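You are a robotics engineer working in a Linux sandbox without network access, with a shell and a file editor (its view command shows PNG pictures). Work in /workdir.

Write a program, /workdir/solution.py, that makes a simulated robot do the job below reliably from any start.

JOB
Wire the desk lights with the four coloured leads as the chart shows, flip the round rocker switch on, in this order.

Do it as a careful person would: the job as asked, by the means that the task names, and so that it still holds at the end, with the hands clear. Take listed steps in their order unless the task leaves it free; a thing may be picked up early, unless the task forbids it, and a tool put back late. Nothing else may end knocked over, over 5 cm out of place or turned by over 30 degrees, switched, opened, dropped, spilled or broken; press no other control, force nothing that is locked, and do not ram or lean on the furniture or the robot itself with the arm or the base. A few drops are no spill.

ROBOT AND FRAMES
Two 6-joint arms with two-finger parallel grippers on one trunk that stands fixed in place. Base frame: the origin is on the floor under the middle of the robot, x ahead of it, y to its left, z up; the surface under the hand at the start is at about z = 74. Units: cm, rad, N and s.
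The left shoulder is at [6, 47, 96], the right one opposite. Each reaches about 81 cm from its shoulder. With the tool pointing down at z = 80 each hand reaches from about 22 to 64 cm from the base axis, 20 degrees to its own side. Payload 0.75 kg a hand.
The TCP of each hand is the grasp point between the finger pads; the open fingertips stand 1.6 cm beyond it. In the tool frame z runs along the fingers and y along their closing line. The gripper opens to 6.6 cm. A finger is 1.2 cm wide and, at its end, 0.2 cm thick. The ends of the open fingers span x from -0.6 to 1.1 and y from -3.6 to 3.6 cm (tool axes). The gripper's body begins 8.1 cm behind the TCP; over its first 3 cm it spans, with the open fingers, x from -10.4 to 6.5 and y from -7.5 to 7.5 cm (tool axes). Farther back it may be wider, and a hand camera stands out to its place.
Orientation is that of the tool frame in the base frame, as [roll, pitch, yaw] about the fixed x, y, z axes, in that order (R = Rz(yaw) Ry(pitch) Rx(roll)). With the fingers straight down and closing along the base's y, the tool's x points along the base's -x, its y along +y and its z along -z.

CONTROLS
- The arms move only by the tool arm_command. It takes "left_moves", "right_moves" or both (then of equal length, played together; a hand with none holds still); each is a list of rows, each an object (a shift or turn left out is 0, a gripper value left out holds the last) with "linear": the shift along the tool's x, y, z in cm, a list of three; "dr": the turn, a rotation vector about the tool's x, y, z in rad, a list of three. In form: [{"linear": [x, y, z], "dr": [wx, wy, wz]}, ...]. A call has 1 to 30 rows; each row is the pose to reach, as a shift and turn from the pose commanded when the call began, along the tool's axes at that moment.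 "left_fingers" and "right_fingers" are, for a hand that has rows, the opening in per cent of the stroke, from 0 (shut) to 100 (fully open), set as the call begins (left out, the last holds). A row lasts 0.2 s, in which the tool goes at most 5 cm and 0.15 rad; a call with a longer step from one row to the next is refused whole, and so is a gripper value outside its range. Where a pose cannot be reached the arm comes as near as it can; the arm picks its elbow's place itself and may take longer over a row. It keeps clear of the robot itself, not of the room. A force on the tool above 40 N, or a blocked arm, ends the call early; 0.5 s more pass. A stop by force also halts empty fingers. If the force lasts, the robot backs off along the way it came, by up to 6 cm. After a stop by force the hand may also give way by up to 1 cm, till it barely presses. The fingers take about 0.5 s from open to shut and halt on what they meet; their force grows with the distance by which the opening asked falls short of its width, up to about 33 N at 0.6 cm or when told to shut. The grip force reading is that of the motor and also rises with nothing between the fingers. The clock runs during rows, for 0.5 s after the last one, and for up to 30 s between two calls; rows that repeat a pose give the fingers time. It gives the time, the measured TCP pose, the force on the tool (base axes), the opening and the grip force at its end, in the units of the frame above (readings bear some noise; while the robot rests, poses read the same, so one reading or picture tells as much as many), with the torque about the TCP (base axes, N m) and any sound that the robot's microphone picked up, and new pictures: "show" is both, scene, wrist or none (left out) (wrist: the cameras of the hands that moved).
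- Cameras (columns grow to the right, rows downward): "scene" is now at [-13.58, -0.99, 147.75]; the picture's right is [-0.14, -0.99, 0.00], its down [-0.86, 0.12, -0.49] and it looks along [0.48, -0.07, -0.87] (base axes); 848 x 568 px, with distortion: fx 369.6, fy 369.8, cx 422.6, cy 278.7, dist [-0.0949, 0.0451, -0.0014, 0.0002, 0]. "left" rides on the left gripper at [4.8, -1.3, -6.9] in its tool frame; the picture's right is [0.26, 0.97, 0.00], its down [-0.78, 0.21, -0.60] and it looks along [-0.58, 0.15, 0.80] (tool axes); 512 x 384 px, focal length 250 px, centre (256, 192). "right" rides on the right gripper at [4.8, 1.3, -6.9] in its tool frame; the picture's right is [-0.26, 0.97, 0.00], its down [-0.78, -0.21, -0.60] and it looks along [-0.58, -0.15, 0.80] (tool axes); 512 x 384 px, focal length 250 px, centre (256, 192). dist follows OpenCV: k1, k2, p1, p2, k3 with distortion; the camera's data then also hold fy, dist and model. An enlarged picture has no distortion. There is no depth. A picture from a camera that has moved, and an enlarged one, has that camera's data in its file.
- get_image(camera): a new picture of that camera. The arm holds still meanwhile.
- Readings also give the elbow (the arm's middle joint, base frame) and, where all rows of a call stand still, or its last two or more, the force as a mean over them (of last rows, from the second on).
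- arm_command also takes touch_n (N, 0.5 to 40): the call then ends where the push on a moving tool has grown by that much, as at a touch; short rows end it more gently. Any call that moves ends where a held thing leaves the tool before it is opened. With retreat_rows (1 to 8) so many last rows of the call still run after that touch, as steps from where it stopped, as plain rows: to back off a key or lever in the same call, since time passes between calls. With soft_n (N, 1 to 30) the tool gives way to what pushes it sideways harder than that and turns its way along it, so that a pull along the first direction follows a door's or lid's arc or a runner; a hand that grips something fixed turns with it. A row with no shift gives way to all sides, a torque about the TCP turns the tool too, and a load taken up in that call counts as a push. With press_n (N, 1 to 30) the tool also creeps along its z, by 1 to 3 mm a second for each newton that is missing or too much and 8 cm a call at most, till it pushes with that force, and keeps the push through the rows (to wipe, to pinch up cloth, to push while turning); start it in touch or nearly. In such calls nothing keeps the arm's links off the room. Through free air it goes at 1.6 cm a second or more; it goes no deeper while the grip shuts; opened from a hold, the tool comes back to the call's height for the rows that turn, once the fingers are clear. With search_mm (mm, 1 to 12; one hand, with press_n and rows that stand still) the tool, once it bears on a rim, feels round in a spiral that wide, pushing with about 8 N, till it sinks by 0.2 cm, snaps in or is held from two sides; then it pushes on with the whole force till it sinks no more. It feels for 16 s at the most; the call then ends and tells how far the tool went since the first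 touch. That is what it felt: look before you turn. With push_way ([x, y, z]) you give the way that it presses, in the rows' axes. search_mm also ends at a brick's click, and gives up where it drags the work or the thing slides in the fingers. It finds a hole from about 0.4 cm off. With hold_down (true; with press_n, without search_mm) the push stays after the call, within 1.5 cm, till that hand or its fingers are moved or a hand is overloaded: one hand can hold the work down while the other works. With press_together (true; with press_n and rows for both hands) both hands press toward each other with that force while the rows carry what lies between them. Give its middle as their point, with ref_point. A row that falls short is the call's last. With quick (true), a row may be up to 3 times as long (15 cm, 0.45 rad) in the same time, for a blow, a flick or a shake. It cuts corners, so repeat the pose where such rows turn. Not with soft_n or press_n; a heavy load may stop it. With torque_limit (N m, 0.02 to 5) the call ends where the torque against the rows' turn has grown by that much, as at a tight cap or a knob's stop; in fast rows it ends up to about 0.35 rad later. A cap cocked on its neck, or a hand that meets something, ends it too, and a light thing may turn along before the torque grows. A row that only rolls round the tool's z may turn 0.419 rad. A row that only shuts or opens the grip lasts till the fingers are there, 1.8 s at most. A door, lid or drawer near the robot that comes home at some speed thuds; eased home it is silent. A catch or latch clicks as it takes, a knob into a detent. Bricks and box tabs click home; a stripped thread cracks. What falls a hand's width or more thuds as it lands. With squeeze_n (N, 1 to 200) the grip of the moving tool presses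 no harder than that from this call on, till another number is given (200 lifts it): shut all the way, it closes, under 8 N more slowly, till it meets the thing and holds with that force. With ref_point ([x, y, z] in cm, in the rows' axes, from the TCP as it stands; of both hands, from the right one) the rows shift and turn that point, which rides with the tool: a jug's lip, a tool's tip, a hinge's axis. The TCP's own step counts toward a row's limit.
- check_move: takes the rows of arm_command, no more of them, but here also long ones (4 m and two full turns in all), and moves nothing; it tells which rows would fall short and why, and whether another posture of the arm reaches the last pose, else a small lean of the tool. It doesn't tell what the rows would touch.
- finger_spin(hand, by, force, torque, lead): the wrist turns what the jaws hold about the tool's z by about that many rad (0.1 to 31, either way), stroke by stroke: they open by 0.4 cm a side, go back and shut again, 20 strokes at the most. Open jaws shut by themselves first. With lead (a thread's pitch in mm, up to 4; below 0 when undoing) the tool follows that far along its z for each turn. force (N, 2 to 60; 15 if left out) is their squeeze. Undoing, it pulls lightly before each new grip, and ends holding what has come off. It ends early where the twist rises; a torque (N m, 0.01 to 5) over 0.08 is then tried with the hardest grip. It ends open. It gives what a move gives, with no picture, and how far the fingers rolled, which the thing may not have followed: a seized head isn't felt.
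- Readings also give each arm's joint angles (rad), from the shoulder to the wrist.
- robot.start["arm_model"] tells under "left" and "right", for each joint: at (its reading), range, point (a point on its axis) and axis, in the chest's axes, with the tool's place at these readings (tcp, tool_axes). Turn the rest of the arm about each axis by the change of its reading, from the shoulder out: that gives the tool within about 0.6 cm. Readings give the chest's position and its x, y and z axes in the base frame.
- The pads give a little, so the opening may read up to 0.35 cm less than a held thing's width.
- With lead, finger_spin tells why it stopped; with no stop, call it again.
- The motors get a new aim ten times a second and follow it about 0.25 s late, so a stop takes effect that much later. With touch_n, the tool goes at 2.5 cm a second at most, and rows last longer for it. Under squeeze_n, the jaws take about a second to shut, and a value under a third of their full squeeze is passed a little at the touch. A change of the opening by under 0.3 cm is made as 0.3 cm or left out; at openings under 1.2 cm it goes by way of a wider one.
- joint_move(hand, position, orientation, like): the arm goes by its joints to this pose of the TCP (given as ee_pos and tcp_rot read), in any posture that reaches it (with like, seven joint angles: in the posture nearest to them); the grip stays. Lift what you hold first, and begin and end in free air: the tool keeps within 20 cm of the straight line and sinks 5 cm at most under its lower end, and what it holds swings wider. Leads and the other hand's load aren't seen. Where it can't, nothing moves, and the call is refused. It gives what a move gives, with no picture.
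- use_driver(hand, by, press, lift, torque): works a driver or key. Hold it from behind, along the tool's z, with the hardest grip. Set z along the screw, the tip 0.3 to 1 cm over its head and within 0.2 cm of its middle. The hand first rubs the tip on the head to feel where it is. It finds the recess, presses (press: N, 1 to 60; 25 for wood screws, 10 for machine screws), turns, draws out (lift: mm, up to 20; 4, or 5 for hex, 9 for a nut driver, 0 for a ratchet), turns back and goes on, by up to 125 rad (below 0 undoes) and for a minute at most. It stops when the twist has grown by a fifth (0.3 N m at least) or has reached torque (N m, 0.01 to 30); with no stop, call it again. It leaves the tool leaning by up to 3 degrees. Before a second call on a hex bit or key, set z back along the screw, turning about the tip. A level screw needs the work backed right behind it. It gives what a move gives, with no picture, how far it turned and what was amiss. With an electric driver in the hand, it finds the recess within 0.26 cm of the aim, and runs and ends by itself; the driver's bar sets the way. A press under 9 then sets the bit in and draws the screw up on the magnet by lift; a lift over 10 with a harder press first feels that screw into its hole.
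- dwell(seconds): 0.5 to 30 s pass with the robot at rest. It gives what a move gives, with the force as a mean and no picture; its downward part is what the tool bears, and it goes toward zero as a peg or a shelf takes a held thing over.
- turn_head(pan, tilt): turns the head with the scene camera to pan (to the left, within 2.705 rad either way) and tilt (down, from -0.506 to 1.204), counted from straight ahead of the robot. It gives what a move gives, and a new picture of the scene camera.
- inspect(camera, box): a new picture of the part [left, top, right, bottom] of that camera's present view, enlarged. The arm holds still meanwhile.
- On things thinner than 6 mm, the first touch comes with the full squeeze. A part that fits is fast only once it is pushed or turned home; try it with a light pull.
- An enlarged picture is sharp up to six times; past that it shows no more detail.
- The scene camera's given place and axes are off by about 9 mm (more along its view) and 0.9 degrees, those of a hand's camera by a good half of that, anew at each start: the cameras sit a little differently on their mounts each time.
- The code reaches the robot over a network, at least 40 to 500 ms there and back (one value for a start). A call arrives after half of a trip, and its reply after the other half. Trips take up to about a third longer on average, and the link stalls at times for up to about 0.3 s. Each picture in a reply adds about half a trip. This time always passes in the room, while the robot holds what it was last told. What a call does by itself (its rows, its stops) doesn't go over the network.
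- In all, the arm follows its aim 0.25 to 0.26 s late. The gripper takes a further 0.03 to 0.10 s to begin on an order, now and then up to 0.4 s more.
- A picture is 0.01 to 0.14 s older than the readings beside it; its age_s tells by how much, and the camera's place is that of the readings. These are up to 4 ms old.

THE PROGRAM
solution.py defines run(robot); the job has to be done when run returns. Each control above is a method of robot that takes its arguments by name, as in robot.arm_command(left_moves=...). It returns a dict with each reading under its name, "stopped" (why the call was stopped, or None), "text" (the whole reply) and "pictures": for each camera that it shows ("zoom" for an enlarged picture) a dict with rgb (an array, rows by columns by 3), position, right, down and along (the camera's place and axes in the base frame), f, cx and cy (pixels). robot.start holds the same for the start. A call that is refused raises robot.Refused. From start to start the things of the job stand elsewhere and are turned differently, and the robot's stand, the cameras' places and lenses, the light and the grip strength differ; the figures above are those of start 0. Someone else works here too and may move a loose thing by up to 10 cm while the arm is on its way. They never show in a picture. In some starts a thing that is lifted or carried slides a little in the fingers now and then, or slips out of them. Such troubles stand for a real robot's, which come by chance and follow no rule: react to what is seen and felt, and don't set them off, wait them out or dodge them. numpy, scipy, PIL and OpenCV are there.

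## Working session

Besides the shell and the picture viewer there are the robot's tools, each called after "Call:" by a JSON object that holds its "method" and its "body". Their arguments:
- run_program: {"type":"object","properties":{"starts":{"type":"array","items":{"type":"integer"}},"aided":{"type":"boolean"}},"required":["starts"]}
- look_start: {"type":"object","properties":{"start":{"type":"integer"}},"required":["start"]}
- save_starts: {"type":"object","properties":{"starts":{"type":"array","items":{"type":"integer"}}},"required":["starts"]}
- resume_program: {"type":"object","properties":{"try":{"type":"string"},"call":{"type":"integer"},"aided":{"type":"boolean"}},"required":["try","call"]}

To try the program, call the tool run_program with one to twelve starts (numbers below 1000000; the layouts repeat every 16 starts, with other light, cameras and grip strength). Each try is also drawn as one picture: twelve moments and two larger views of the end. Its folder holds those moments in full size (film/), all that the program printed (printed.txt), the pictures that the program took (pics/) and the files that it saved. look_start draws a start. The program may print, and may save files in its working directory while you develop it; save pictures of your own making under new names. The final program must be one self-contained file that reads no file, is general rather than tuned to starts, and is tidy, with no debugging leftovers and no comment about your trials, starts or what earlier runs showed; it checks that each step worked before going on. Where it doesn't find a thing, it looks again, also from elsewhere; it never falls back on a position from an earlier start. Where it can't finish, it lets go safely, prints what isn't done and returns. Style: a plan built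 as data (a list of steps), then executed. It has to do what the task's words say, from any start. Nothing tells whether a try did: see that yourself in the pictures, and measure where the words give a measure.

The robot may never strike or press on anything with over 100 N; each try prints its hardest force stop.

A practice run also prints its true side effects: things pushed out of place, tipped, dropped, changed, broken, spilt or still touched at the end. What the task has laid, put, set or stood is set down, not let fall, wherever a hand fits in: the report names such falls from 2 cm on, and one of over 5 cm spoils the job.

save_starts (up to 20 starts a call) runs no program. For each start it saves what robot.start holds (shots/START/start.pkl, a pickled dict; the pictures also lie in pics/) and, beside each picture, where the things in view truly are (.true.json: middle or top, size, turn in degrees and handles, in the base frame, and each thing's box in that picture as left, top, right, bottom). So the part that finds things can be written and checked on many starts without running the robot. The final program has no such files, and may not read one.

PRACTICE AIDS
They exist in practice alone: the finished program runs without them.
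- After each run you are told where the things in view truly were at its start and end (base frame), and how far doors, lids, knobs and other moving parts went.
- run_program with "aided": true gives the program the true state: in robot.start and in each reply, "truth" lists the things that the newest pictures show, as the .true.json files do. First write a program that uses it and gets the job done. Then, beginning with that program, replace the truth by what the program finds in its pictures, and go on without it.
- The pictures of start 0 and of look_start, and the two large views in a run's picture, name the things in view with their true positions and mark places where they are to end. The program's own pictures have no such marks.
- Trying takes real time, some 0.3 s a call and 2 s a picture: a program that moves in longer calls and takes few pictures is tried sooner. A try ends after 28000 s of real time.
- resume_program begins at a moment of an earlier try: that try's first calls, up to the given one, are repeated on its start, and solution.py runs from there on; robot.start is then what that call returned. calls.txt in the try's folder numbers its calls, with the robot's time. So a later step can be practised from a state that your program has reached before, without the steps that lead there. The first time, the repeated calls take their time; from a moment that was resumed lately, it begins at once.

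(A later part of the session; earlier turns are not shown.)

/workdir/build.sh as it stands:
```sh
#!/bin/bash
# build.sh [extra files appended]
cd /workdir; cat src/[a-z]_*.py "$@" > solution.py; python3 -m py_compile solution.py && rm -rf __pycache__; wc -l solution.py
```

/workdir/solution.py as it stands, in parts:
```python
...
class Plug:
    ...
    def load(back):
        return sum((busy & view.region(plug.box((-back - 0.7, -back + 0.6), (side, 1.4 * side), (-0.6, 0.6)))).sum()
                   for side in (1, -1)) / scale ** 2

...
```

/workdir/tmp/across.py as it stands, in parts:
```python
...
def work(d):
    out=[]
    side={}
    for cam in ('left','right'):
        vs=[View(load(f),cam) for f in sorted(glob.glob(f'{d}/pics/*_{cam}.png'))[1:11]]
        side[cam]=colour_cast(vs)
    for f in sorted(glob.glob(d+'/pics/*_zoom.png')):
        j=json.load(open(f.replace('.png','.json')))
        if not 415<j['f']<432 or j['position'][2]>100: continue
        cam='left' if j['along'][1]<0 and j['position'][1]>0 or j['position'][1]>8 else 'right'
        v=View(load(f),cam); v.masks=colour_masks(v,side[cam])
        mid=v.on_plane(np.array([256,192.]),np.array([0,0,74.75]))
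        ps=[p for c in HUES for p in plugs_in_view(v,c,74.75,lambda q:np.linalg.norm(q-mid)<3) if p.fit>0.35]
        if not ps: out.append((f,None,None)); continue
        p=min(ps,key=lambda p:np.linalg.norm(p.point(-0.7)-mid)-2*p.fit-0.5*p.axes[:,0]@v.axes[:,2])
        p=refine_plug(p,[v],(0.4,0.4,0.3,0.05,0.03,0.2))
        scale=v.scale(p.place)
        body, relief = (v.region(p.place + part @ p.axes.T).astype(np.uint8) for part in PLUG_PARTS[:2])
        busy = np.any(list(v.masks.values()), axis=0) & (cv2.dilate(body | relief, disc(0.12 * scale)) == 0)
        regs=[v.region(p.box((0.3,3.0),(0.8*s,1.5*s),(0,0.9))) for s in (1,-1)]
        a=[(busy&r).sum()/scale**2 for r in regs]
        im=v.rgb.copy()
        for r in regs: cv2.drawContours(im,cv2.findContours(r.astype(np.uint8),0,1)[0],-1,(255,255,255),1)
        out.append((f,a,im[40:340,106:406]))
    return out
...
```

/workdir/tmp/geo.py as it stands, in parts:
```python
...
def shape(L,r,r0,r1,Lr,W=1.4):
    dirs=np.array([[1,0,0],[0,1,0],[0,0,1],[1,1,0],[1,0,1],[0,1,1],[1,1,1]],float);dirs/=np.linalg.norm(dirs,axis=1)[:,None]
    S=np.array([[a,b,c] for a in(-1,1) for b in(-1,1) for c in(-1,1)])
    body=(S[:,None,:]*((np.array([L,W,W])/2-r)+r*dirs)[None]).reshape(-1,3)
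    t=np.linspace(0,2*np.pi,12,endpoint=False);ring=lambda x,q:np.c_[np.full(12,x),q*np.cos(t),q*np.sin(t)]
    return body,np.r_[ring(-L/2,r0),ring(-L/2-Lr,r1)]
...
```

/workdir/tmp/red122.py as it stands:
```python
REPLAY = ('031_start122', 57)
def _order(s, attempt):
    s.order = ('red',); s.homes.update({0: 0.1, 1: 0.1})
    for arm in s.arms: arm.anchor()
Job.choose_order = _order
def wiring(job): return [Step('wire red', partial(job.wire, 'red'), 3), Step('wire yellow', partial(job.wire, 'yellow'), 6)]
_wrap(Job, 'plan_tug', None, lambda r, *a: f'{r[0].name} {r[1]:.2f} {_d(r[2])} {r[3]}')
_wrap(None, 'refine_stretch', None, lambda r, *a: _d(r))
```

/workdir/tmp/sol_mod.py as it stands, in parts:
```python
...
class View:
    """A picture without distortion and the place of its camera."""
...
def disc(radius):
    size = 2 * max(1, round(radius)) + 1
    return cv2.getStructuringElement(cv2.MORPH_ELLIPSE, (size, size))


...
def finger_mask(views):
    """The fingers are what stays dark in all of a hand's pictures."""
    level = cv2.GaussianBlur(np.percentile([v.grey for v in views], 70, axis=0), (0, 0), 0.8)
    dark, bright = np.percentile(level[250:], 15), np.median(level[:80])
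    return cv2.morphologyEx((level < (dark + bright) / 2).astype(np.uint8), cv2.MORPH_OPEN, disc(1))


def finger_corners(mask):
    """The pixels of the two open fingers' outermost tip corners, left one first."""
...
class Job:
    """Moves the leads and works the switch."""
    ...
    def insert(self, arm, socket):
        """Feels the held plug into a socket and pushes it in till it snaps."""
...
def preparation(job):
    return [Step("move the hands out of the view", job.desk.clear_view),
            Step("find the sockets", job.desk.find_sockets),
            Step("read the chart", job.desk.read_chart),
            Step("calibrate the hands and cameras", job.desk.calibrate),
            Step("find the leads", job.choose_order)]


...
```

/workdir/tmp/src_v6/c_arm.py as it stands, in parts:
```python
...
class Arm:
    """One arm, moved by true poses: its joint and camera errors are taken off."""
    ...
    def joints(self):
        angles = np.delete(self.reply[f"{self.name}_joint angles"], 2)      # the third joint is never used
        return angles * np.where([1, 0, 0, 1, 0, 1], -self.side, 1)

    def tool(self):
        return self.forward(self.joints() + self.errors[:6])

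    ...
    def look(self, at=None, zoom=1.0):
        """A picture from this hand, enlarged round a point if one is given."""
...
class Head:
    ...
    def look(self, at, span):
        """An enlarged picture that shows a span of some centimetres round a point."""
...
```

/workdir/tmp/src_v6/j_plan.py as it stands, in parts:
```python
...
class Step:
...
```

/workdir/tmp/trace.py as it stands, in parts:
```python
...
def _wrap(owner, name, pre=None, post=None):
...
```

Call:
{"method": "resume_program", "body": {"try": "030_start122", "call": 182, "aided": false}}

```text
start 122: the program ran to its end; ended at 503 s after 85 calls; force stops 0; side effects: none; picture: runs/033_start122/film.png
truly, at the start (base frame, cm): blue lead middle [27.5, -4.1, 74.3]; blue plug middle [37.9, 3.3, 74.7], turned -69.0 degrees; blue plug middle [40.2, -2.7, 74.7], turned -69.0 degrees; red lead middle [30.8, 4.0, 74.6]; red plug middle [40.1, 14.0, 74.7], turned -56.0 degrees; red plug middle [43.7, 8.6, 74.7], turned -56.0 degrees; green lead middle [29.0, -32.1, 74.3]; green plug middle [39.1, -24.3, 74.7], turned -67.0 degrees; green plug middle [41.6, -30.2, 74.7], turned -67.0 degrees; yellow lead middle [26.1, 21.9, 74.3]; yellow plug middle [37.3, 28.1, 74.7], turned -75.0 degrees; yellow plug middle [38.9, 21.9, 74.7], turned -75.0 degrees; round rocker switch middle [51.8, 1.6, 79.0], turned to -10.0 degrees (shut -10.0, open 10.0); wiring chart middle [65.2, 3.0, 87.3], turned -89.0 degrees
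truly, at the end (base frame, cm): blue lead middle [37.1, 26.9, 75.4]; blue plug middle [46.5, 23.8, 76.4], turned -89.0 degrees; blue plug middle [46.5, 37.0, 76.4], turned -90.0 degrees; red lead middle [29.0, -4.4, 76.4]; red plug middle [25.3, -20.2, 74.8], turned -2.0 degrees; red plug middle [46.5, -1.7, 76.3], turned -90.0 degrees; green lead middle [28.3, -26.7, 74.3]; green plug middle [39.3, -23.9, 74.7], turned -95.0 degrees; green plug middle [41.6, -30.1, 74.7], turned -85.0 degrees; yellow lead middle [26.1, 21.9, 74.3]; yellow plug middle [37.3, 28.1, 74.7], turned -75.0 degrees; yellow plug middle [38.9, 21.8, 74.7], turned -75.0 degrees; round rocker switch middle [51.8, 1.6, 79.0], turned to -10.0 degrees (shut -10.0, open 10.0); hinge tub middle [59.5, 60.0, 77.4], turned -90.0 degrees; try square middle [67.6, 43.6, 74.7], turned -85.0 degrees
truly, parts that move: round rocker switch turns from -10 (shut) to 10 (open) degrees: -10 at the start, -10 to -10 on the way, -10 at the end
Trying to wire red: the fingers missed the red cable
Trying to wire red: the fingers missed the red cable
Trying to wire red: the fingers missed the red cable
Not done: wire red; wire yellow
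real 158
```

```bash
cd /workdir && cp tmp/final_candidate_v6.py solution.py; d=$(ls -d runs/*_start122 | tail -1); echo $d; grep -vE "yielding|grip -> [24]|seek|heard: snap|sank and" $d/log.txt | cut -c1-170 | head -70
```

```text
runs/033_start122
[57]   calibrate -> {'left': 351, 'scene': 227, 'right': 338}
[68]   survey -> <red [ 22.93 -31.17  76.47] -80 fit 0.70> gaps {5: -0.02}
[68] tug red
[68]   plan_tug -> right -0.20 <red [25.19 -8.64 75.89] 3 fit 0.00> [ 7.   12.12  0.  ]
[70]   refine_stretch -> <red [25.15 -7.82 75.89] 3 fit 0.00>
[75]   grip -> 0 width 0.23 miss [-0.03  0.04 -0.01]
[84]   survey -> <red [ 25.1  -22.2   76.47] -90 fit 0.85> gaps {5: -0.02}
[84] tug red
[84]   plan_tug -> right 0.61 <red [ 25.52 -15.33  75.89] 106 fit 0.00> [10.72  9.    0.  ]
[86]   refine_stretch -> <red [ 28.43 -14.51  75.89] 106 fit 0.00>
[91]   grip -> 0 width 0.0 miss [-0.09 -0.18 -0.15]
[96]   grip -> 0 width 0.0 miss [-0.02  0.02  0.07]
Trying to wire red: the fingers missed the red cable
[104]   survey -> <red [ 25.1  -22.2   76.47] -90 fit 0.85> gaps {5: -0.02}
[104] tug red
[104]   plan_tug -> right 0.61 <red [ 25.51 -15.48  75.89] 105 fit 0.00> [10.72  9.    0.  ]
[106]   refine_stretch -> <red [ 28.26 -14.76  75.89] 105 fit 0.00>
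[111]   grip -> 0 width 0.0 miss [-0.1  -0.09  0.04]
[116]   grip -> 0 width 0.0 miss [-0.01 -0.03  0.08]
Trying to wire red: the fingers missed the red cable
[124]   survey -> <red [ 25.1  -22.21  76.47] -90 fit 0.84> gaps {5: -0.02}
[124] tug red
[124]   plan_tug -> right 0.61 <red [ 25.29 -15.03  75.89] 108 fit 0.00> [10.72  9.    0.  ]
[126]   refine_stretch -> <red [ 28.12 -14.13  75.89] 108 fit 0.00>
[132]   grip -> 0 width 0.0 miss [-0.19 -0.14 -0.01]
[137]   grip -> 0 width 0.0 miss [-0.09 -0.07  0.06]
Trying to wire red: the fingers missed the red cable
Not done: wire red; wire yellow
```

```bash
cd /workdir; cmp solution.py tmp/final_candidate_v6.py && echo clean; python - <<'E'
import pickle,cv2,numpy as np
C=[]
with open('/workdir/runs/033_start122/calls.pkl','rb') as h:
    for _ in range(107): C.append(pickle.load(h))
g=lambda n:cv2.imdecode(C[n][2]['pictures']['zoom']['rgb'],-1)[...,::-1]
cv2.imwrite('/workdir/tmp/s122c.png',np.hstack([cv2.resize(g(83),(570,384)),g(70),g(86)]))
for n in (70,86): print({k:v for k,v in C[n][2]['pictures']['zoom'].items() if k!='rgb'})
E
```

```text
clean
{'position': array([21.18, -7.55, 90.97]), 'right': array([ 0.2234,  0.9737, -0.0441]), 'down': array([ 0.9035, -0.1898,  0.3843]), 'along': array([ 0.3659, -0.1257, -0.9222]), 'f': 424.8, 'cx': 231.4, 'cy': 305.8, 'age_s': 0.022}
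{'position': array([ 25.84, -24.  ,  85.76]), 'right': array([-0.985 , -0.0346,  0.1688]), 'down': array([0.1496, 0.3145, 0.9374]), 'along': array([-0.0856,  0.9486, -0.3046]), 'f': 424.8, 'cx': 261.9, 'cy': 326.2, 'age_s': 0.02}
```

View /workdir/tmp/s122c.png

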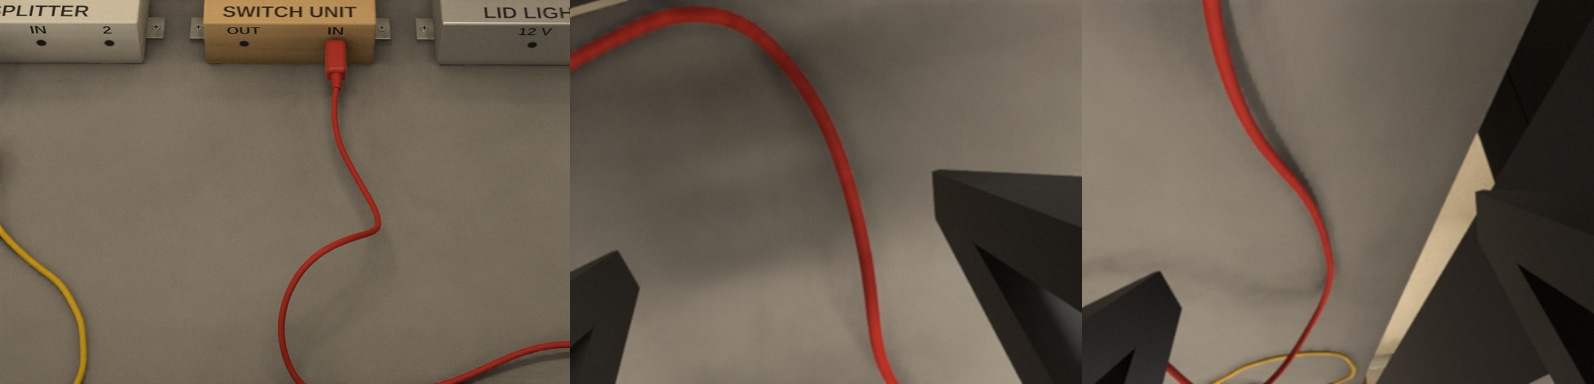

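```bash
cd /workdir && grep -n "inspect" runs/033_start122/calls.txt | sed -n '/^[12][0-9][0-9]:/p' | tail -16 | cut -d: -f2 | tr '\n' ';'; sed -n 204,209p runs/033_start122/calls.txt; cat > tmp/red122b.py <<'E'
def wiring(job): return [Step('wire red', partial(job.wire, 'red'), 1)]
_grip = Arm.grip
def _g(s, o):
    if o == 0: s.look(); print('tool', s.tool()[0], 'force', s.reply[f'{s.name}_force'], 'q', s.joints(), 'err', s.errors)
    _grip(s, o)
    if o == 0: s.look(); s.robot.inspect(camera='scene', box=[400, 230, 580, 350])
Arm.grip = _g
E
./build.sh tmp/dev.py tmp/trace.py tmp/red122.py tmp/red122b.py
```

```text
191 381.8 s inspect;192 382.2 s inspect;193 382.5 s inspect;195 386.5 s inspect;207 406.6 s inspect;208 406.9 s inspect;209 407.3 s inspect;211 413.9 s inspect;227 438.2 s inspect;228 438.6 s inspect;229 438.9 s inspect;231 445.4 s inspect;247 470.3 s inspect;248 470.6 s inspect;249 471.0 s inspect;251 477.4 s inspect;204 401.9 s arm_command
205 405.5 s arm_command
206 406.4 s joint_move
207 406.6 s inspect
208 406.9 s inspect
209 407.3 s inspect
1738 solution.py
```

Call:
{"method": "resume_program", "body": {"try": "033_start122", "call": 206, "aided": false}}

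```text
start 122: the program ran to its end; ended at 458 s after 34 calls; force stops 0; side effects: none; picture: runs/034_start122/film.png
truly, at the start (base frame, cm): blue lead middle [27.5, -4.1, 74.3]; blue plug middle [37.9, 3.3, 74.7], turned -69.0 degrees; blue plug middle [40.2, -2.7, 74.7], turned -69.0 degrees; red lead middle [30.8, 4.0, 74.6]; red plug middle [40.1, 14.0, 74.7], turned -56.0 degrees; red plug middle [43.7, 8.6, 74.7], turned -56.0 degrees; green lead middle [29.0, -32.1, 74.3]; green plug middle [39.1, -24.3, 74.7], turned -67.0 degrees; green plug middle [41.6, -30.2, 74.7], turned -67.0 degrees; yellow lead middle [26.1, 21.9, 74.3]; yellow plug middle [37.3, 28.1, 74.7], turned -75.0 degrees; yellow plug middle [38.9, 21.9, 74.7], turned -75.0 degrees; round rocker switch middle [51.8, 1.6, 79.0], turned to -10.0 degrees (shut -10.0, open 10.0); wiring chart middle [65.2, 3.0, 87.3], turned -89.0 degrees
truly, at the end (base frame, cm): blue lead middle [37.1, 26.9, 75.4]; blue plug middle [46.5, 23.8, 76.4], turned -89.0 degrees; blue plug middle [46.5, 37.0, 76.4], turned -90.0 degrees; red lead middle [29.0, -4.4, 76.4]; red plug middle [25.3, -20.3, 74.8], turned -4.0 degrees; red plug middle [46.5, -1.7, 76.3], turned -89.0 degrees; green lead middle [28.3, -26.7, 74.3]; green plug middle [39.3, -24.0, 74.7], turned -95.0 degrees; green plug middle [41.6, -30.1, 74.7], turned -85.0 degrees; yellow lead middle [26.1, 21.9, 74.3]; yellow plug middle [37.3, 28.1, 74.7], turned -75.0 degrees; yellow plug middle [38.9, 21.8, 74.7], turned -75.0 degrees; round rocker switch middle [51.8, 1.6, 79.0], turned to -10.0 degrees (shut -10.0, open 10.0); hinge tub middle [59.5, 60.0, 77.4], turned -90.0 degrees; try square middle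 [67.6, 43.6, 74.7], turned -85.0 degrees
truly, parts that move: round rocker switch turns from -10 (shut) to 10 (open) degrees: -10 at the start, -10 to -10 on the way, -10 at the end
Trying to wire red: the fingers missed the red cable
Not done: wire red
real 57
```

```bash
cd /workdir && cp tmp/final_candidate_v6.py solution.py; d=$(ls -d runs/*_start122 | tail -1); cut -c1-260 $d/log.txt | sed -n 2,12p; python - $d <<'E'
import pickle,cv2,numpy as np,sys
P=[]
with open(sys.argv[1]+'/calls.pkl','rb') as h:
    try:
        while True:
            c=pickle.load(h); P+=[cv2.imdecode(p['rgb'],-1)[...,::-1] for p in c[2]['pictures'].values()]
    except EOFError: pass
cv2.imwrite('tmp/s122d.png',np.hstack([cv2.resize(p,(int(340*p.shape[1]/p.shape[0]),340)) for p in P[-3:]]))
E
```

```text
[68]   survey -> <red [ 25.1  -22.3   76.47] -90 fit 0.85> gaps {5: -0.03}
[68] tug red
[68]   plan_tug -> right 0.61 <red [ 25.55 -15.41  75.89] 104 fit 0.00> [10.72  9.    0.  ]
[70]   refine_stretch -> <red [ 28.39 -14.67  75.89] 104 fit 0.00>
tool [ 28.62 -15.3   77.24] force [-2.6, -2.1, 1.4] q [ 0.68  0.44  2.23  1.31  0.58 -2.28] err [-0.    0.03 -0.03 -0.06 -0.    0.01  0.65 -0.67 -2.33  0.   -0.01  0.  ]
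[76]   grip -> 0 width 0.0 miss [-0.11  0.06  0.08]
tool [ 28.37 -14.93  76.74] force [-1.8, -2.2, 1.9] q [ 0.7   0.45  2.22  1.34  0.57 -2.29] err [-0.    0.03 -0.03 -0.06 -0.    0.01  0.65 -0.67 -2.33  0.   -0.01  0.  ]
[84]   grip -> 0 width 0.0 miss [ 0.03 -0.15 -0.03]
Trying to wire red: the fingers missed the red cable
[87]   grip -> 2.4 width 2.4 miss [ 0.03 -0.15 -0.03]
Not done: wire red
```

View /workdir/tmp/s122d.png

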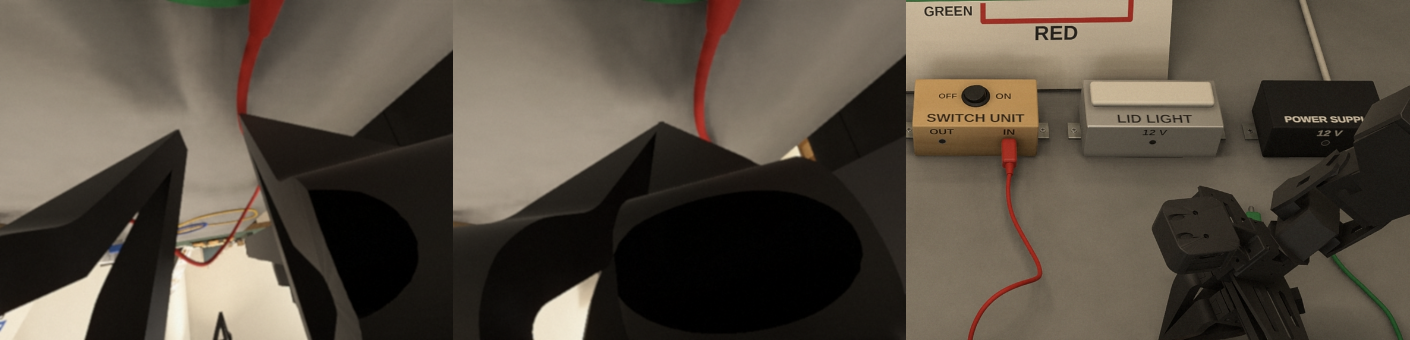

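```bash
cd /workdir && cat src/[a-z]_*.py > tmp/sol_mod.py && cat > tmp/calcheck.py <<'E'
import sys,glob,pickle
sys.path.insert(0,'tmp')
from sol_mod import *
import sol_mod
from multiprocessing import Pool
np.set_printoptions(precision=2,suppress=True,linewidth=200)
class R:
    Refused=RuntimeError
    def __init__(s,d):
        s.h=open(d+'/calls.pkl','rb'); s.start=s.nxt()
    def nxt(s):
        r=pickle.load(s.h)[2]
        return dict(r,pictures={c:dict(p,rgb=cv2.imdecode(p['rgb'],-1)) for c,p in r['pictures'].items()})
    def __getattr__(s,n): return lambda **k: s.nxt()
def work(d):
    job=Job(R(d))
    for st in preparation(job)[:4]: st.action(0)
    out=d[5:]+f' sockets {job.desk.sockets.mean(0)} head {job.desk.head.errors[:3]} {np.degrees(job.desk.head.errors[3:])}'
    for a in job.arms: out+=f'\n    {a.name[0]} {np.degrees(a.errors[:6]).round(1)} cam {a.errors[6:9]} {np.degrees(a.errors[9:]).round(1)}'
    return out
if __name__=='__main__':
    with Pool(2) as P: print('\n'.join(P.map(work,['runs/031_start122','runs/027_start104']+sorted(glob.glob('runs/025_start*'))[:8])))
E
time python tmp/calcheck.py; sed -n '/^def finger_mask/,/^def track_f/p' src/d_calib.py | head -50
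```

```text
031_start122 sockets [48.17  4.5  77.94] head [-0.45  0.41 -0.26] [-0.61 -0.03 -0.49]
    l [ 0.3 -1.3 -0.6 -4.6 -0.3  0.7] cam [0.25 0.38 0.05] [-1.2 -0.7 -0.3]
    r [-0.1  1.7 -2.  -3.5 -0.1  0.6] cam [ 0.65 -0.67 -2.33] [ 0.1 -0.5  0.1]
027_start104 sockets [47.95  6.01 76.51] head [-0.11 -0.25 -0.96] [-0.94  0.59  1.39]
    l [-1.  -0.2  0.1  1.5 -1.  -1.7] cam [ 0.32  0.06 -0.3 ] [ 0.5  0.2 -0.2]
    r [-1.5  0.1 -0.2  2.7  2.4 -2.2] cam [0.33 0.25 0.31] [ 0.2 -0.3 -0.3]
025_start48 sockets [47.95  6.29 76.64] head [ 0.04  0.58 -0.98] [ 0.12  0.99 -0.41]
    l [-1.   0.1 -0.3  3.2  0.6  0.5] cam [ 0.01 -0.37 -0.2 ] [-0.6  0.2 -0.3]
    r [ 0.3  0.2 -0.8 -0.8  1.2  2.1] cam [-1.67  0.11  0.85] [ 0.6 -0.3  0.2]
025_start49 sockets [52.92 -4.17 76.43] head [ 0.05 -0.63 -1.09] [-0.42  1.06  1.16]
    l [ 0.   0.  -0.1 -1.6 -0.8  2.2] cam [-0.28  0.03  0.  ] [-0.2  0.3 -0.2]
    r [ 0.3  0.4 -0.2 -1.9  1.1  3. ] cam [-0.11 -0.1   0.58] [ 0.3 -0.7  0.2]
025_start51 sockets [48.15  6.04 76.67] head [1.36 0.41 1.79] [-0.01  0.22 -0.24]
    l [ 0.6 -0.4 -0.1 -2.5 -0.4  1.5] cam [ 0.21 -0.1   0.33] [ 0.5 -0.5 -0.2]
    r [-0.7 -0.5  0.3  1.  -0.1 -0.7] cam [ 0.07 -0.21  0.26] [ 0.2 -0.4  0.1]
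025_start52 sockets [53.62  0.51 76.24] head [ 0.28 -0.54  0.51] [-0.17 -0.16 -0.11]
    l [ 0.   0.2  0.1 -2.2 -3.7  0.3] cam [-0.02  0.31  0.34] [-0.1  0.1 -0.1]
    r [-0.   0.2  0.2 -1.8 -0.9 -3.3] cam [-0.06  0.05  0.19] [-0.3 -0.1  0.1]
025_start53 sockets [53.16 -3.83 76.02] head [-0.31 -1.11  0.8 ] [0.02 0.03 0.47]
    l [-0.5  0.4  0.4  0.8 -1.9  4.1] cam [-0.52  0.38 -0.35] [-0.1 -0.2 -0.1]
    r [-1.8 -0.   0.4  5.1 -0.3 -3.9] cam [ 0.15 -0.1  -1.26] [-0.1 -0.6 -0.1]
025_start55 sockets [52.38  0.5  76.36] head [-0.24  1.16 -2.  ] [0.56 1.66 0.16]
    l [-0.9 -0.2  0.4  0.2 -0.7 -0.3] cam [-0.63 -0.09  0.43] [-0.2  0.1 -0.2]
    r [-0.6 -0.3  0.7 -1.1  3.1 -4.4] cam [ 0.38 -0.67 -0.09] [-0.3  0.1  0.3]
025_start56 sockets [47.87  5.98 76.59] head [-0.54  0.28  0.23] [-0.06  0.7   0.67]
    l [-1.1 -0.2  0.1  1.5 -1.  -2. ] cam [ 0.3   0.37 -0.53] [-0.4  0.3 -0.3]
    r [-1.4 -0.2  0.1  2.7  2.2 -1.7] cam [-0.11 -0.42  0.4 ] [-0.3  0.1  0.3]
025_start58 sockets [48.08  5.88 76.18] head [-1.46  0.05 -0.59] [-0.45  1.1  -0.38]
    l [ 1.3  0.1  0.1 -4.6 -0.9  1. ] cam [ 0.5  -0.26 -0.08] [-0.6  0.  -0. ]
    r [ 0.9  0.2  0.3 -2.8 -1.2  1.6] cam [-0.23 -0.36  0.65] [-0.3 -0.1  0.2]
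def finger_mask(views):
    """The fingers are what stays dark in all of a hand's pictures."""
    level = cv2.GaussianBlur(np.percentile([v.grey for v in views], 70, axis=0), (0, 0), 0.8)
    dark, bright = np.percentile(level[250:], 15), np.median(level[:80])
    return cv2.morphologyEx((level < (dark + bright) / 2).astype(np.uint8), cv2.MORPH_OPEN, disc(1))


def finger_corners(mask):
    """The pixels of the two open fingers' outermost tip corners, left one first."""
    corners = []
    for inward in (1, -1):
        half = (columns - mask.shape[1] / 2) * inward < 0
        reach = (0.6 * inward * columns - rows)[half]
        tip = reach >= reach.max() - 1
        corners.append([columns[half][tip].mean() + inward, rows[half][tip].mean() - 1])
    return np.array(corners)


def track_features(views, hidden):
real	0m56.935s
user	1m32.986s
sys	0m3.779s
```

```bash
cd /workdir && cat > tmp/tips.py <<'E'
import sys,glob,json
sys.path.insert(0,'tmp')
from sol_mod import *
def load(f):
    j=json.load(open(f.replace('.png','.json'))); j['rgb']=cv2.imread(f)[...,::-1].copy(); return j
T=[]
for d in ['031_start122','025_start48','025_start53','027_start104']:
    vs=[View(load(f),'right') for f in sorted(glob.glob(f'runs/{d}/pics/*_right.png'))[1:11]]
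    m=finger_mask(vs); c=finger_corners(m); print(d,c.round(1).tolist(),vs[0].f,vs[0].centre)
    im=np.percentile([v.rgb for v in vs],70,axis=0).astype(np.uint8)[...,::-1].copy()
    cv2.drawContours(im,cv2.findContours(m,1,1)[0],-1,(0,255,0),1)
    for p in c: cv2.circle(im,tuple(int(v) for v in p),4,(0,0,255),1)
    T.append(im[:260,50:450])
cv2.imwrite('tmp/tips.png',np.hstack(T))
E
python tmp/tips.py
```

```text
031_start122 [[211.0, 143.5], [334.6, 111.8]] 250.0 [255.5 191.5]
025_start48 [[140.8, 137.0], [349.6, 80.8]] 250.0 [255.5 191.5]
025_start53 [[177.0, 149.5], [331.8, 111.0]] 250.0 [255.5 191.5]
027_start104 [[161.0, 172.5], [334.0, 133.5]] 250.0 [255.5 191.5]
```

View /workdir/tmp/tips.png

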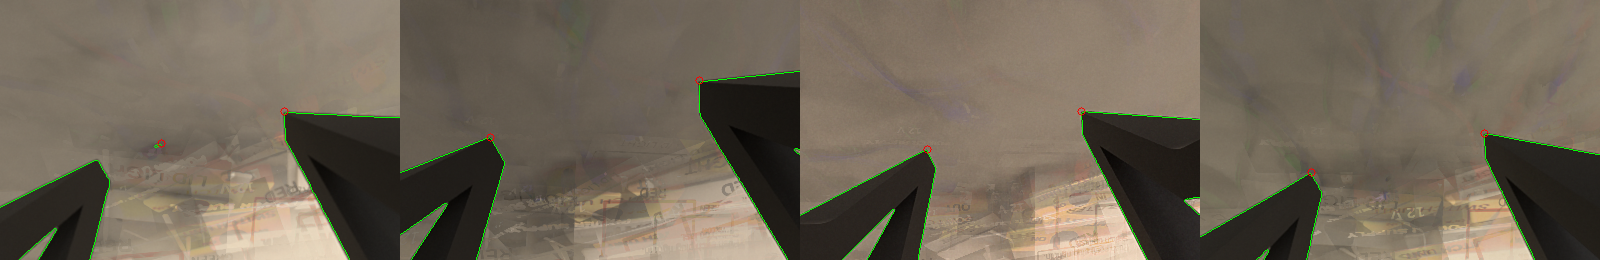

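```bash
cd /workdir && python - <<'E'
p='src/d_calib.py'; s=open(p).read()
old='''    """The fingers are what stays dark in all of a hand's pictures."""
'''
new='''    """The fingers are the large patches that stay dark in all of a hand's pictures."""
'''
assert old in s; s=s.replace(old,new)
old='''    return cv2.morphologyEx((level < (dark + bright) / 2).astype(np.uint8), cv2.MORPH_OPEN, disc(1))
'''
new='''    mask = cv2.morphologyEx((level < (dark + bright) / 2).astype(np.uint8), cv2.MORPH_OPEN, disc(1))
    _, labels, stats, _ = cv2.connectedComponentsWithStats(mask)
    return mask * (stats[labels, cv2.CC_STAT_AREA] > 3000)
'''
assert old in s; s=s.replace(old,new); open(p,'w').write(s)
E
cat src/[a-z]_*.py > tmp/sol_mod.py; cat > tmp/tips2.py <<'E'
import sys,glob,json
sys.path.insert(0,'tmp')
from sol_mod import *
from multiprocessing import Pool
def load(f):
    j=json.load(open(f.replace('.png','.json'))); j['rgb']=cv2.imread(f)[...,::-1].copy(); return j
def mask(vs,pc,big):
    level = cv2.GaussianBlur(np.percentile([v.grey for v in vs], pc, axis=0), (0, 0), 0.8)
    dark, bright = np.percentile(level[250:], 15), np.median(level[:80])
    m = cv2.morphologyEx((level < (dark + bright) / 2).astype(np.uint8), cv2.MORPH_OPEN, disc(1))
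    _, labels, stats, _ = cv2.connectedComponentsWithStats(m)
    m2=m*(stats[labels,4]>big)
    far=cv2.dilate(m*(stats[labels,4]>3000),disc(5))==0
    return m2,(level[60:220,100:400][far[60:220,100:400]].min()-dark)/(bright-dark),sorted(stats[1:,4])[-3:]
def work(a):
    d,cam=a
    vs=[View(load(f),cam) for f in sorted(glob.glob(f'{d}/pics/*_{cam}.png'))[1:11]]
    o=[mask(vs,70,0),mask(vs,70,3000),mask(vs,85,3000)]
    c=[finger_corners(x[0]) for x in o]
    return d[5:],cam,np.abs(c[0]-c[1]).max(),np.abs(c[1]-c[2]).max(),o[1][1],o[2][1],np.linalg.norm(c[1][0]-c[1][1]),o[1][2][-2]
if __name__=='__main__':
    ds=sorted(glob.glob('runs/02[256]_start*')+glob.glob('runs/030_start*')+glob.glob('runs/01[67]_start*'))
    with Pool(2) as P: R=P.map(work,[(d,c) for d in ds for c in ('left','right')])
    A=np.array([r[2:] for r in R]); np.set_printoptions(precision=2,suppress=True)
    print(len(R)); print(np.percentile(A,[0,5,50,95,100],axis=0))
    for r in R:
        if r[2]>0.1 or r[3]>1.6 or r[4]<0.53: print(r[0],r[1],np.array(r[2:]))
E
python tmp/tips2.py
```

```text
104
[[    0.       0.       0.41     0.56   154.74 18386.  ]
 [    0.       0.       0.53     0.61   159.59 19705.35]
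 [    0.       0.       0.69     0.73   177.89 21799.  ]
 [    0.       0.69     0.8      0.87   200.44 24205.6 ]
 [    0.       1.       0.84     0.93   216.28 26484.  ]]
016_start0 right [    0.       0.       0.5      0.61   176.76 23224.  ]
022_start38 right [    0.       0.       0.53     0.63   174.84 21005.  ]
025_start48 right [    0.       0.       0.45     0.66   216.28 23034.  ]
025_start60 right [    0.       0.       0.51     0.62   188.94 21744.  ]
030_start120 right [    0.       0.       0.41     0.62   176.01 22257.  ]
030_start122 right [    0.       0.       0.51     0.59   192.6  20613.  ]
```

```bash
cd /workdir && sed -i 's/np.percentile(\[v.grey for v in views\], 70, axis=0)/np.percentile([v.grey for v in views], 85, axis=0)/' src/d_calib.py && grep -n "85, axis" src/d_calib.py && cat > tmp/red122c.py <<'E'
_wrap(Desk, 'calibrate', None, lambda r, s, *a: f'{s.sockets.mean(0)} {[a.errors[6:9] for a in s.arms]}')
E
./build.sh tmp/dev.py tmp/trace.py tmp/red122.py tmp/red122c.py
```

```text
5:    level = cv2.GaussianBlur(np.percentile([v.grey for v in views], 85, axis=0), (0, 0), 0.8)
1734 solution.py
```

Call:
{"method": "resume_program", "body": {"try": "030_start122", "call": 182, "aided": false}}

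```text
start 122: the program ran to its end; ended at 467 s after 75 calls; force stops 0; side effects: none; picture: runs/035_start122/film.png
truly, at the start (base frame, cm): blue lead middle [27.5, -4.1, 74.3]; blue plug middle [37.9, 3.3, 74.7], turned -69.0 degrees; blue plug middle [40.2, -2.7, 74.7], turned -69.0 degrees; red lead middle [30.8, 4.0, 74.6]; red plug middle [40.1, 14.0, 74.7], turned -56.0 degrees; red plug middle [43.7, 8.6, 74.7], turned -56.0 degrees; green lead middle [29.0, -32.1, 74.3]; green plug middle [39.1, -24.3, 74.7], turned -67.0 degrees; green plug middle [41.6, -30.2, 74.7], turned -67.0 degrees; yellow lead middle [26.1, 21.9, 74.3]; yellow plug middle [37.3, 28.1, 74.7], turned -75.0 degrees; yellow plug middle [38.9, 21.9, 74.7], turned -75.0 degrees; round rocker switch middle [51.8, 1.6, 79.0], turned to -10.0 degrees (shut -10.0, open 10.0); wiring chart middle [65.2, 3.0, 87.3], turned -89.0 degrees
truly, at the end (base frame, cm): blue lead middle [37.1, 26.9, 75.4]; blue plug middle [46.5, 23.8, 76.4], turned -89.0 degrees; blue plug middle [46.5, 37.0, 76.4], turned -90.0 degrees; red lead middle [26.7, -10.3, 75.8]; red plug middle [23.3, -29.2, 74.7], turned 8.0 degrees; red plug middle [46.5, -1.7, 76.3], turned -90.0 degrees; green lead middle [29.0, -32.1, 74.3]; green plug middle [39.1, -24.3, 74.7], turned -67.0 degrees; green plug middle [41.6, -30.2, 74.7], turned -67.0 degrees; yellow lead middle [26.1, 21.9, 74.3]; yellow plug middle [37.3, 28.1, 74.7], turned -75.0 degrees; yellow plug middle [38.9, 21.8, 74.7], turned -75.0 degrees; round rocker switch middle [51.8, 1.6, 79.0], turned to -10.0 degrees (shut -10.0, open 10.0); hinge tub middle [59.5, 60.0, 77.4], turned -90.0 degrees; try square middle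 [67.6, 43.6, 74.7], turned -85.0 degrees
truly, parts that move: round rocker switch turns from -10 (shut) to 10 (open) degrees: -10 at the start, -10 to -10 on the way, -10 at the end
Trying to wire red: the fingers missed the red cable
Trying to wire red: the fingers missed the red cable
Trying to wire red: the fingers missed the red cable
Not done: wire red; wire yellow
real 125
```

```bash
cd /workdir && cp tmp/final_candidate_v6.py solution.py; d=$(ls -d runs/*_start122 | tail -1); echo $d; grep -vE "yielding|grip -> [24]|seek|heard: snap|sank and|measure_hold" $d/log.txt | cut -c1-160 | head -60
```

```text
runs/035_start122
[57]   calibrate -> {'left': 363, 'scene': 230, 'right': 371}
[57]   calibrate -> [48.19  5.82 76.38] [array([0.17, 0.48, 0.12]), array([-0.59,  0.15,  0.52])]
[68]   survey -> <red [ 23.53 -29.51  74.71] -80 fit 0.81> gaps {5: -0.04}
[68] tug red
[68]   plan_tug -> right -0.20 <red [25.53 -7.26 74.33] 2 fit 0.00> [13.16  4.79  0.  ]
[70]   refine_stretch -> <red [25.53 -7.26 74.33] 2 fit 0.00>
[75]   grip -> 0 width 0.0 miss [-0.03  0.01 -0.04]
[82]   grip -> 0 width 0.0 miss [-0.22  0.11 -0.42]
Trying to wire red: the fingers missed the red cable
[90]   survey -> <red [ 23.53 -29.51  74.71] -80 fit 0.80> gaps {5: -0.04}
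[90] tug red
[90]   plan_tug -> right -0.20 <red [24.78 -7.29 74.33] 3 fit 0.00> [10.72  9.    0.  ]
[92]   refine_stretch -> <red [24.77 -7.2  74.33] 3 fit 0.00>
[98]   grip -> 0 width 0.0 miss [ 0.09 -0.06 -0.04]
[105]   grip -> 0 width 0.0 miss [-0.01 -0.1  -0.43]
Trying to wire red: the fingers missed the red cable
[113]   survey -> <red [ 23.53 -29.51  74.71] -80 fit 0.81> gaps {5: -0.04}
[113] tug red
[113]   plan_tug -> right -0.40 <red [24.29 -7.32 74.33] 6 fit 0.00> [4.5  7.79 0.  ]
[115]   refine_stretch -> <red [24.28 -7.21 74.33] 6 fit 0.00>
[120]   grip -> 0 width 0.0 miss [ 0.05 -0.06 -0.03]
[127]   grip -> 0 width 0.0 miss [-0.26  0.04 -0.37]
Trying to wire red: the fingers missed the red cable
Not done: wire red; wire yellow
```

```bash
cd /workdir && sed -i 's/box=\[400, 230, 580, 350\]/box=[400, 270, 520, 350]/' tmp/red122b.py && ./build.sh tmp/dev.py tmp/trace.py tmp/red122.py tmp/red122b.py
```

```text
1740 solution.py
```

Call:
{"method": "resume_program", "body": {"try": "030_start122", "call": 182, "aided": false}}

```text
start 122: the program ran to its end; ended at 412 s after 36 calls; force stops 0; side effects: none; picture: runs/036_start122/film.png
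truly, at the start (base frame, cm): blue lead middle [27.5, -4.1, 74.3]; blue plug middle [37.9, 3.3, 74.7], turned -69.0 degrees; blue plug middle [40.2, -2.7, 74.7], turned -69.0 degrees; red lead middle [30.8, 4.0, 74.6]; red plug middle [40.1, 14.0, 74.7], turned -56.0 degrees; red plug middle [43.7, 8.6, 74.7], turned -56.0 degrees; green lead middle [29.0, -32.1, 74.3]; green plug middle [39.1, -24.3, 74.7], turned -67.0 degrees; green plug middle [41.6, -30.2, 74.7], turned -67.0 degrees; yellow lead middle [26.1, 21.9, 74.3]; yellow plug middle [37.3, 28.1, 74.7], turned -75.0 degrees; yellow plug middle [38.9, 21.9, 74.7], turned -75.0 degrees; round rocker switch middle [51.8, 1.6, 79.0], turned to -10.0 degrees (shut -10.0, open 10.0); wiring chart middle [65.2, 3.0, 87.3], turned -89.0 degrees
truly, at the end (base frame, cm): blue lead middle [37.1, 26.9, 75.4]; blue plug middle [46.5, 23.8, 76.4], turned -89.0 degrees; blue plug middle [46.5, 37.0, 76.4], turned -90.0 degrees; red lead middle [26.7, -10.3, 75.8]; red plug middle [23.3, -29.2, 74.7], turned 9.0 degrees; red plug middle [46.5, -1.7, 76.3], turned -89.0 degrees; green lead middle [29.0, -32.1, 74.3]; green plug middle [39.1, -24.3, 74.7], turned -67.0 degrees; green plug middle [41.6, -30.2, 74.7], turned -67.0 degrees; yellow lead middle [26.1, 21.9, 74.3]; yellow plug middle [37.3, 28.1, 74.7], turned -75.0 degrees; yellow plug middle [38.9, 21.8, 74.7], turned -75.0 degrees; round rocker switch middle [51.8, 1.6, 79.0], turned to -10.0 degrees (shut -10.0, open 10.0); hinge tub middle [59.5, 60.0, 77.4], turned -90.0 degrees; try square middle [67.6, 43.6, 74.7], turned -85.0 degrees
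truly, parts that move: round rocker switch turns from -10 (shut) to 10 (open) degrees: -10 at the start, -10 to -10 on the way, -10 at the end
Trying to wire red: the fingers missed the red cable
Not done: wire red
real 62
```

```bash
cd /workdir && cp tmp/final_candidate_v6.py solution.py; d=$(ls -d runs/*_start122 | tail -1); cut -c1-110 $d/log.txt | sed -n 4,10p; python - $d <<'E'
import pickle,cv2,numpy as np,sys
P=[]
with open(sys.argv[1]+'/calls.pkl','rb') as h:
    try:
        while True:
            c=pickle.load(h); P+=[cv2.imdecode(p['rgb'],-1)[...,::-1] for p in c[2]['pictures'].values()]
    except EOFError: pass
cv2.imwrite('tmp/s122d.png',np.hstack([cv2.resize(p,(int(340*p.shape[1]/p.shape[0]),340)) for p in P[-6:-3]]))
E
```

```text
[68]   plan_tug -> right -0.20 <red [24.8  -7.31 74.33] 4 fit 0.00> [13.16  4.79  0.  ]
[70]   refine_stretch -> <red [24.79 -7.25 74.33] 4 fit 0.00>
tool [24.99 -7.21 75.71] force [0.5, 0.6, 1.2] q [1.03 0.69 1.61 0.25 0.98 0.83] err [ 0.02  0.   -0.   -0.05 
[76]   grip -> 0 width 0.0 miss [ 0.   -0.05 -0.11]
tool [25.03 -7.23 75.69] force [1.6, 0.7, 6.3] q [1.03 0.69 1.61 0.26 0.97 0.83] err [ 0.02  0.   -0.   -0.05 
[86]   grip -> 0 width 0.0 miss [ 0.12  0.03 -0.39]
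Trying to wire red: the fingers missed the red cable
```

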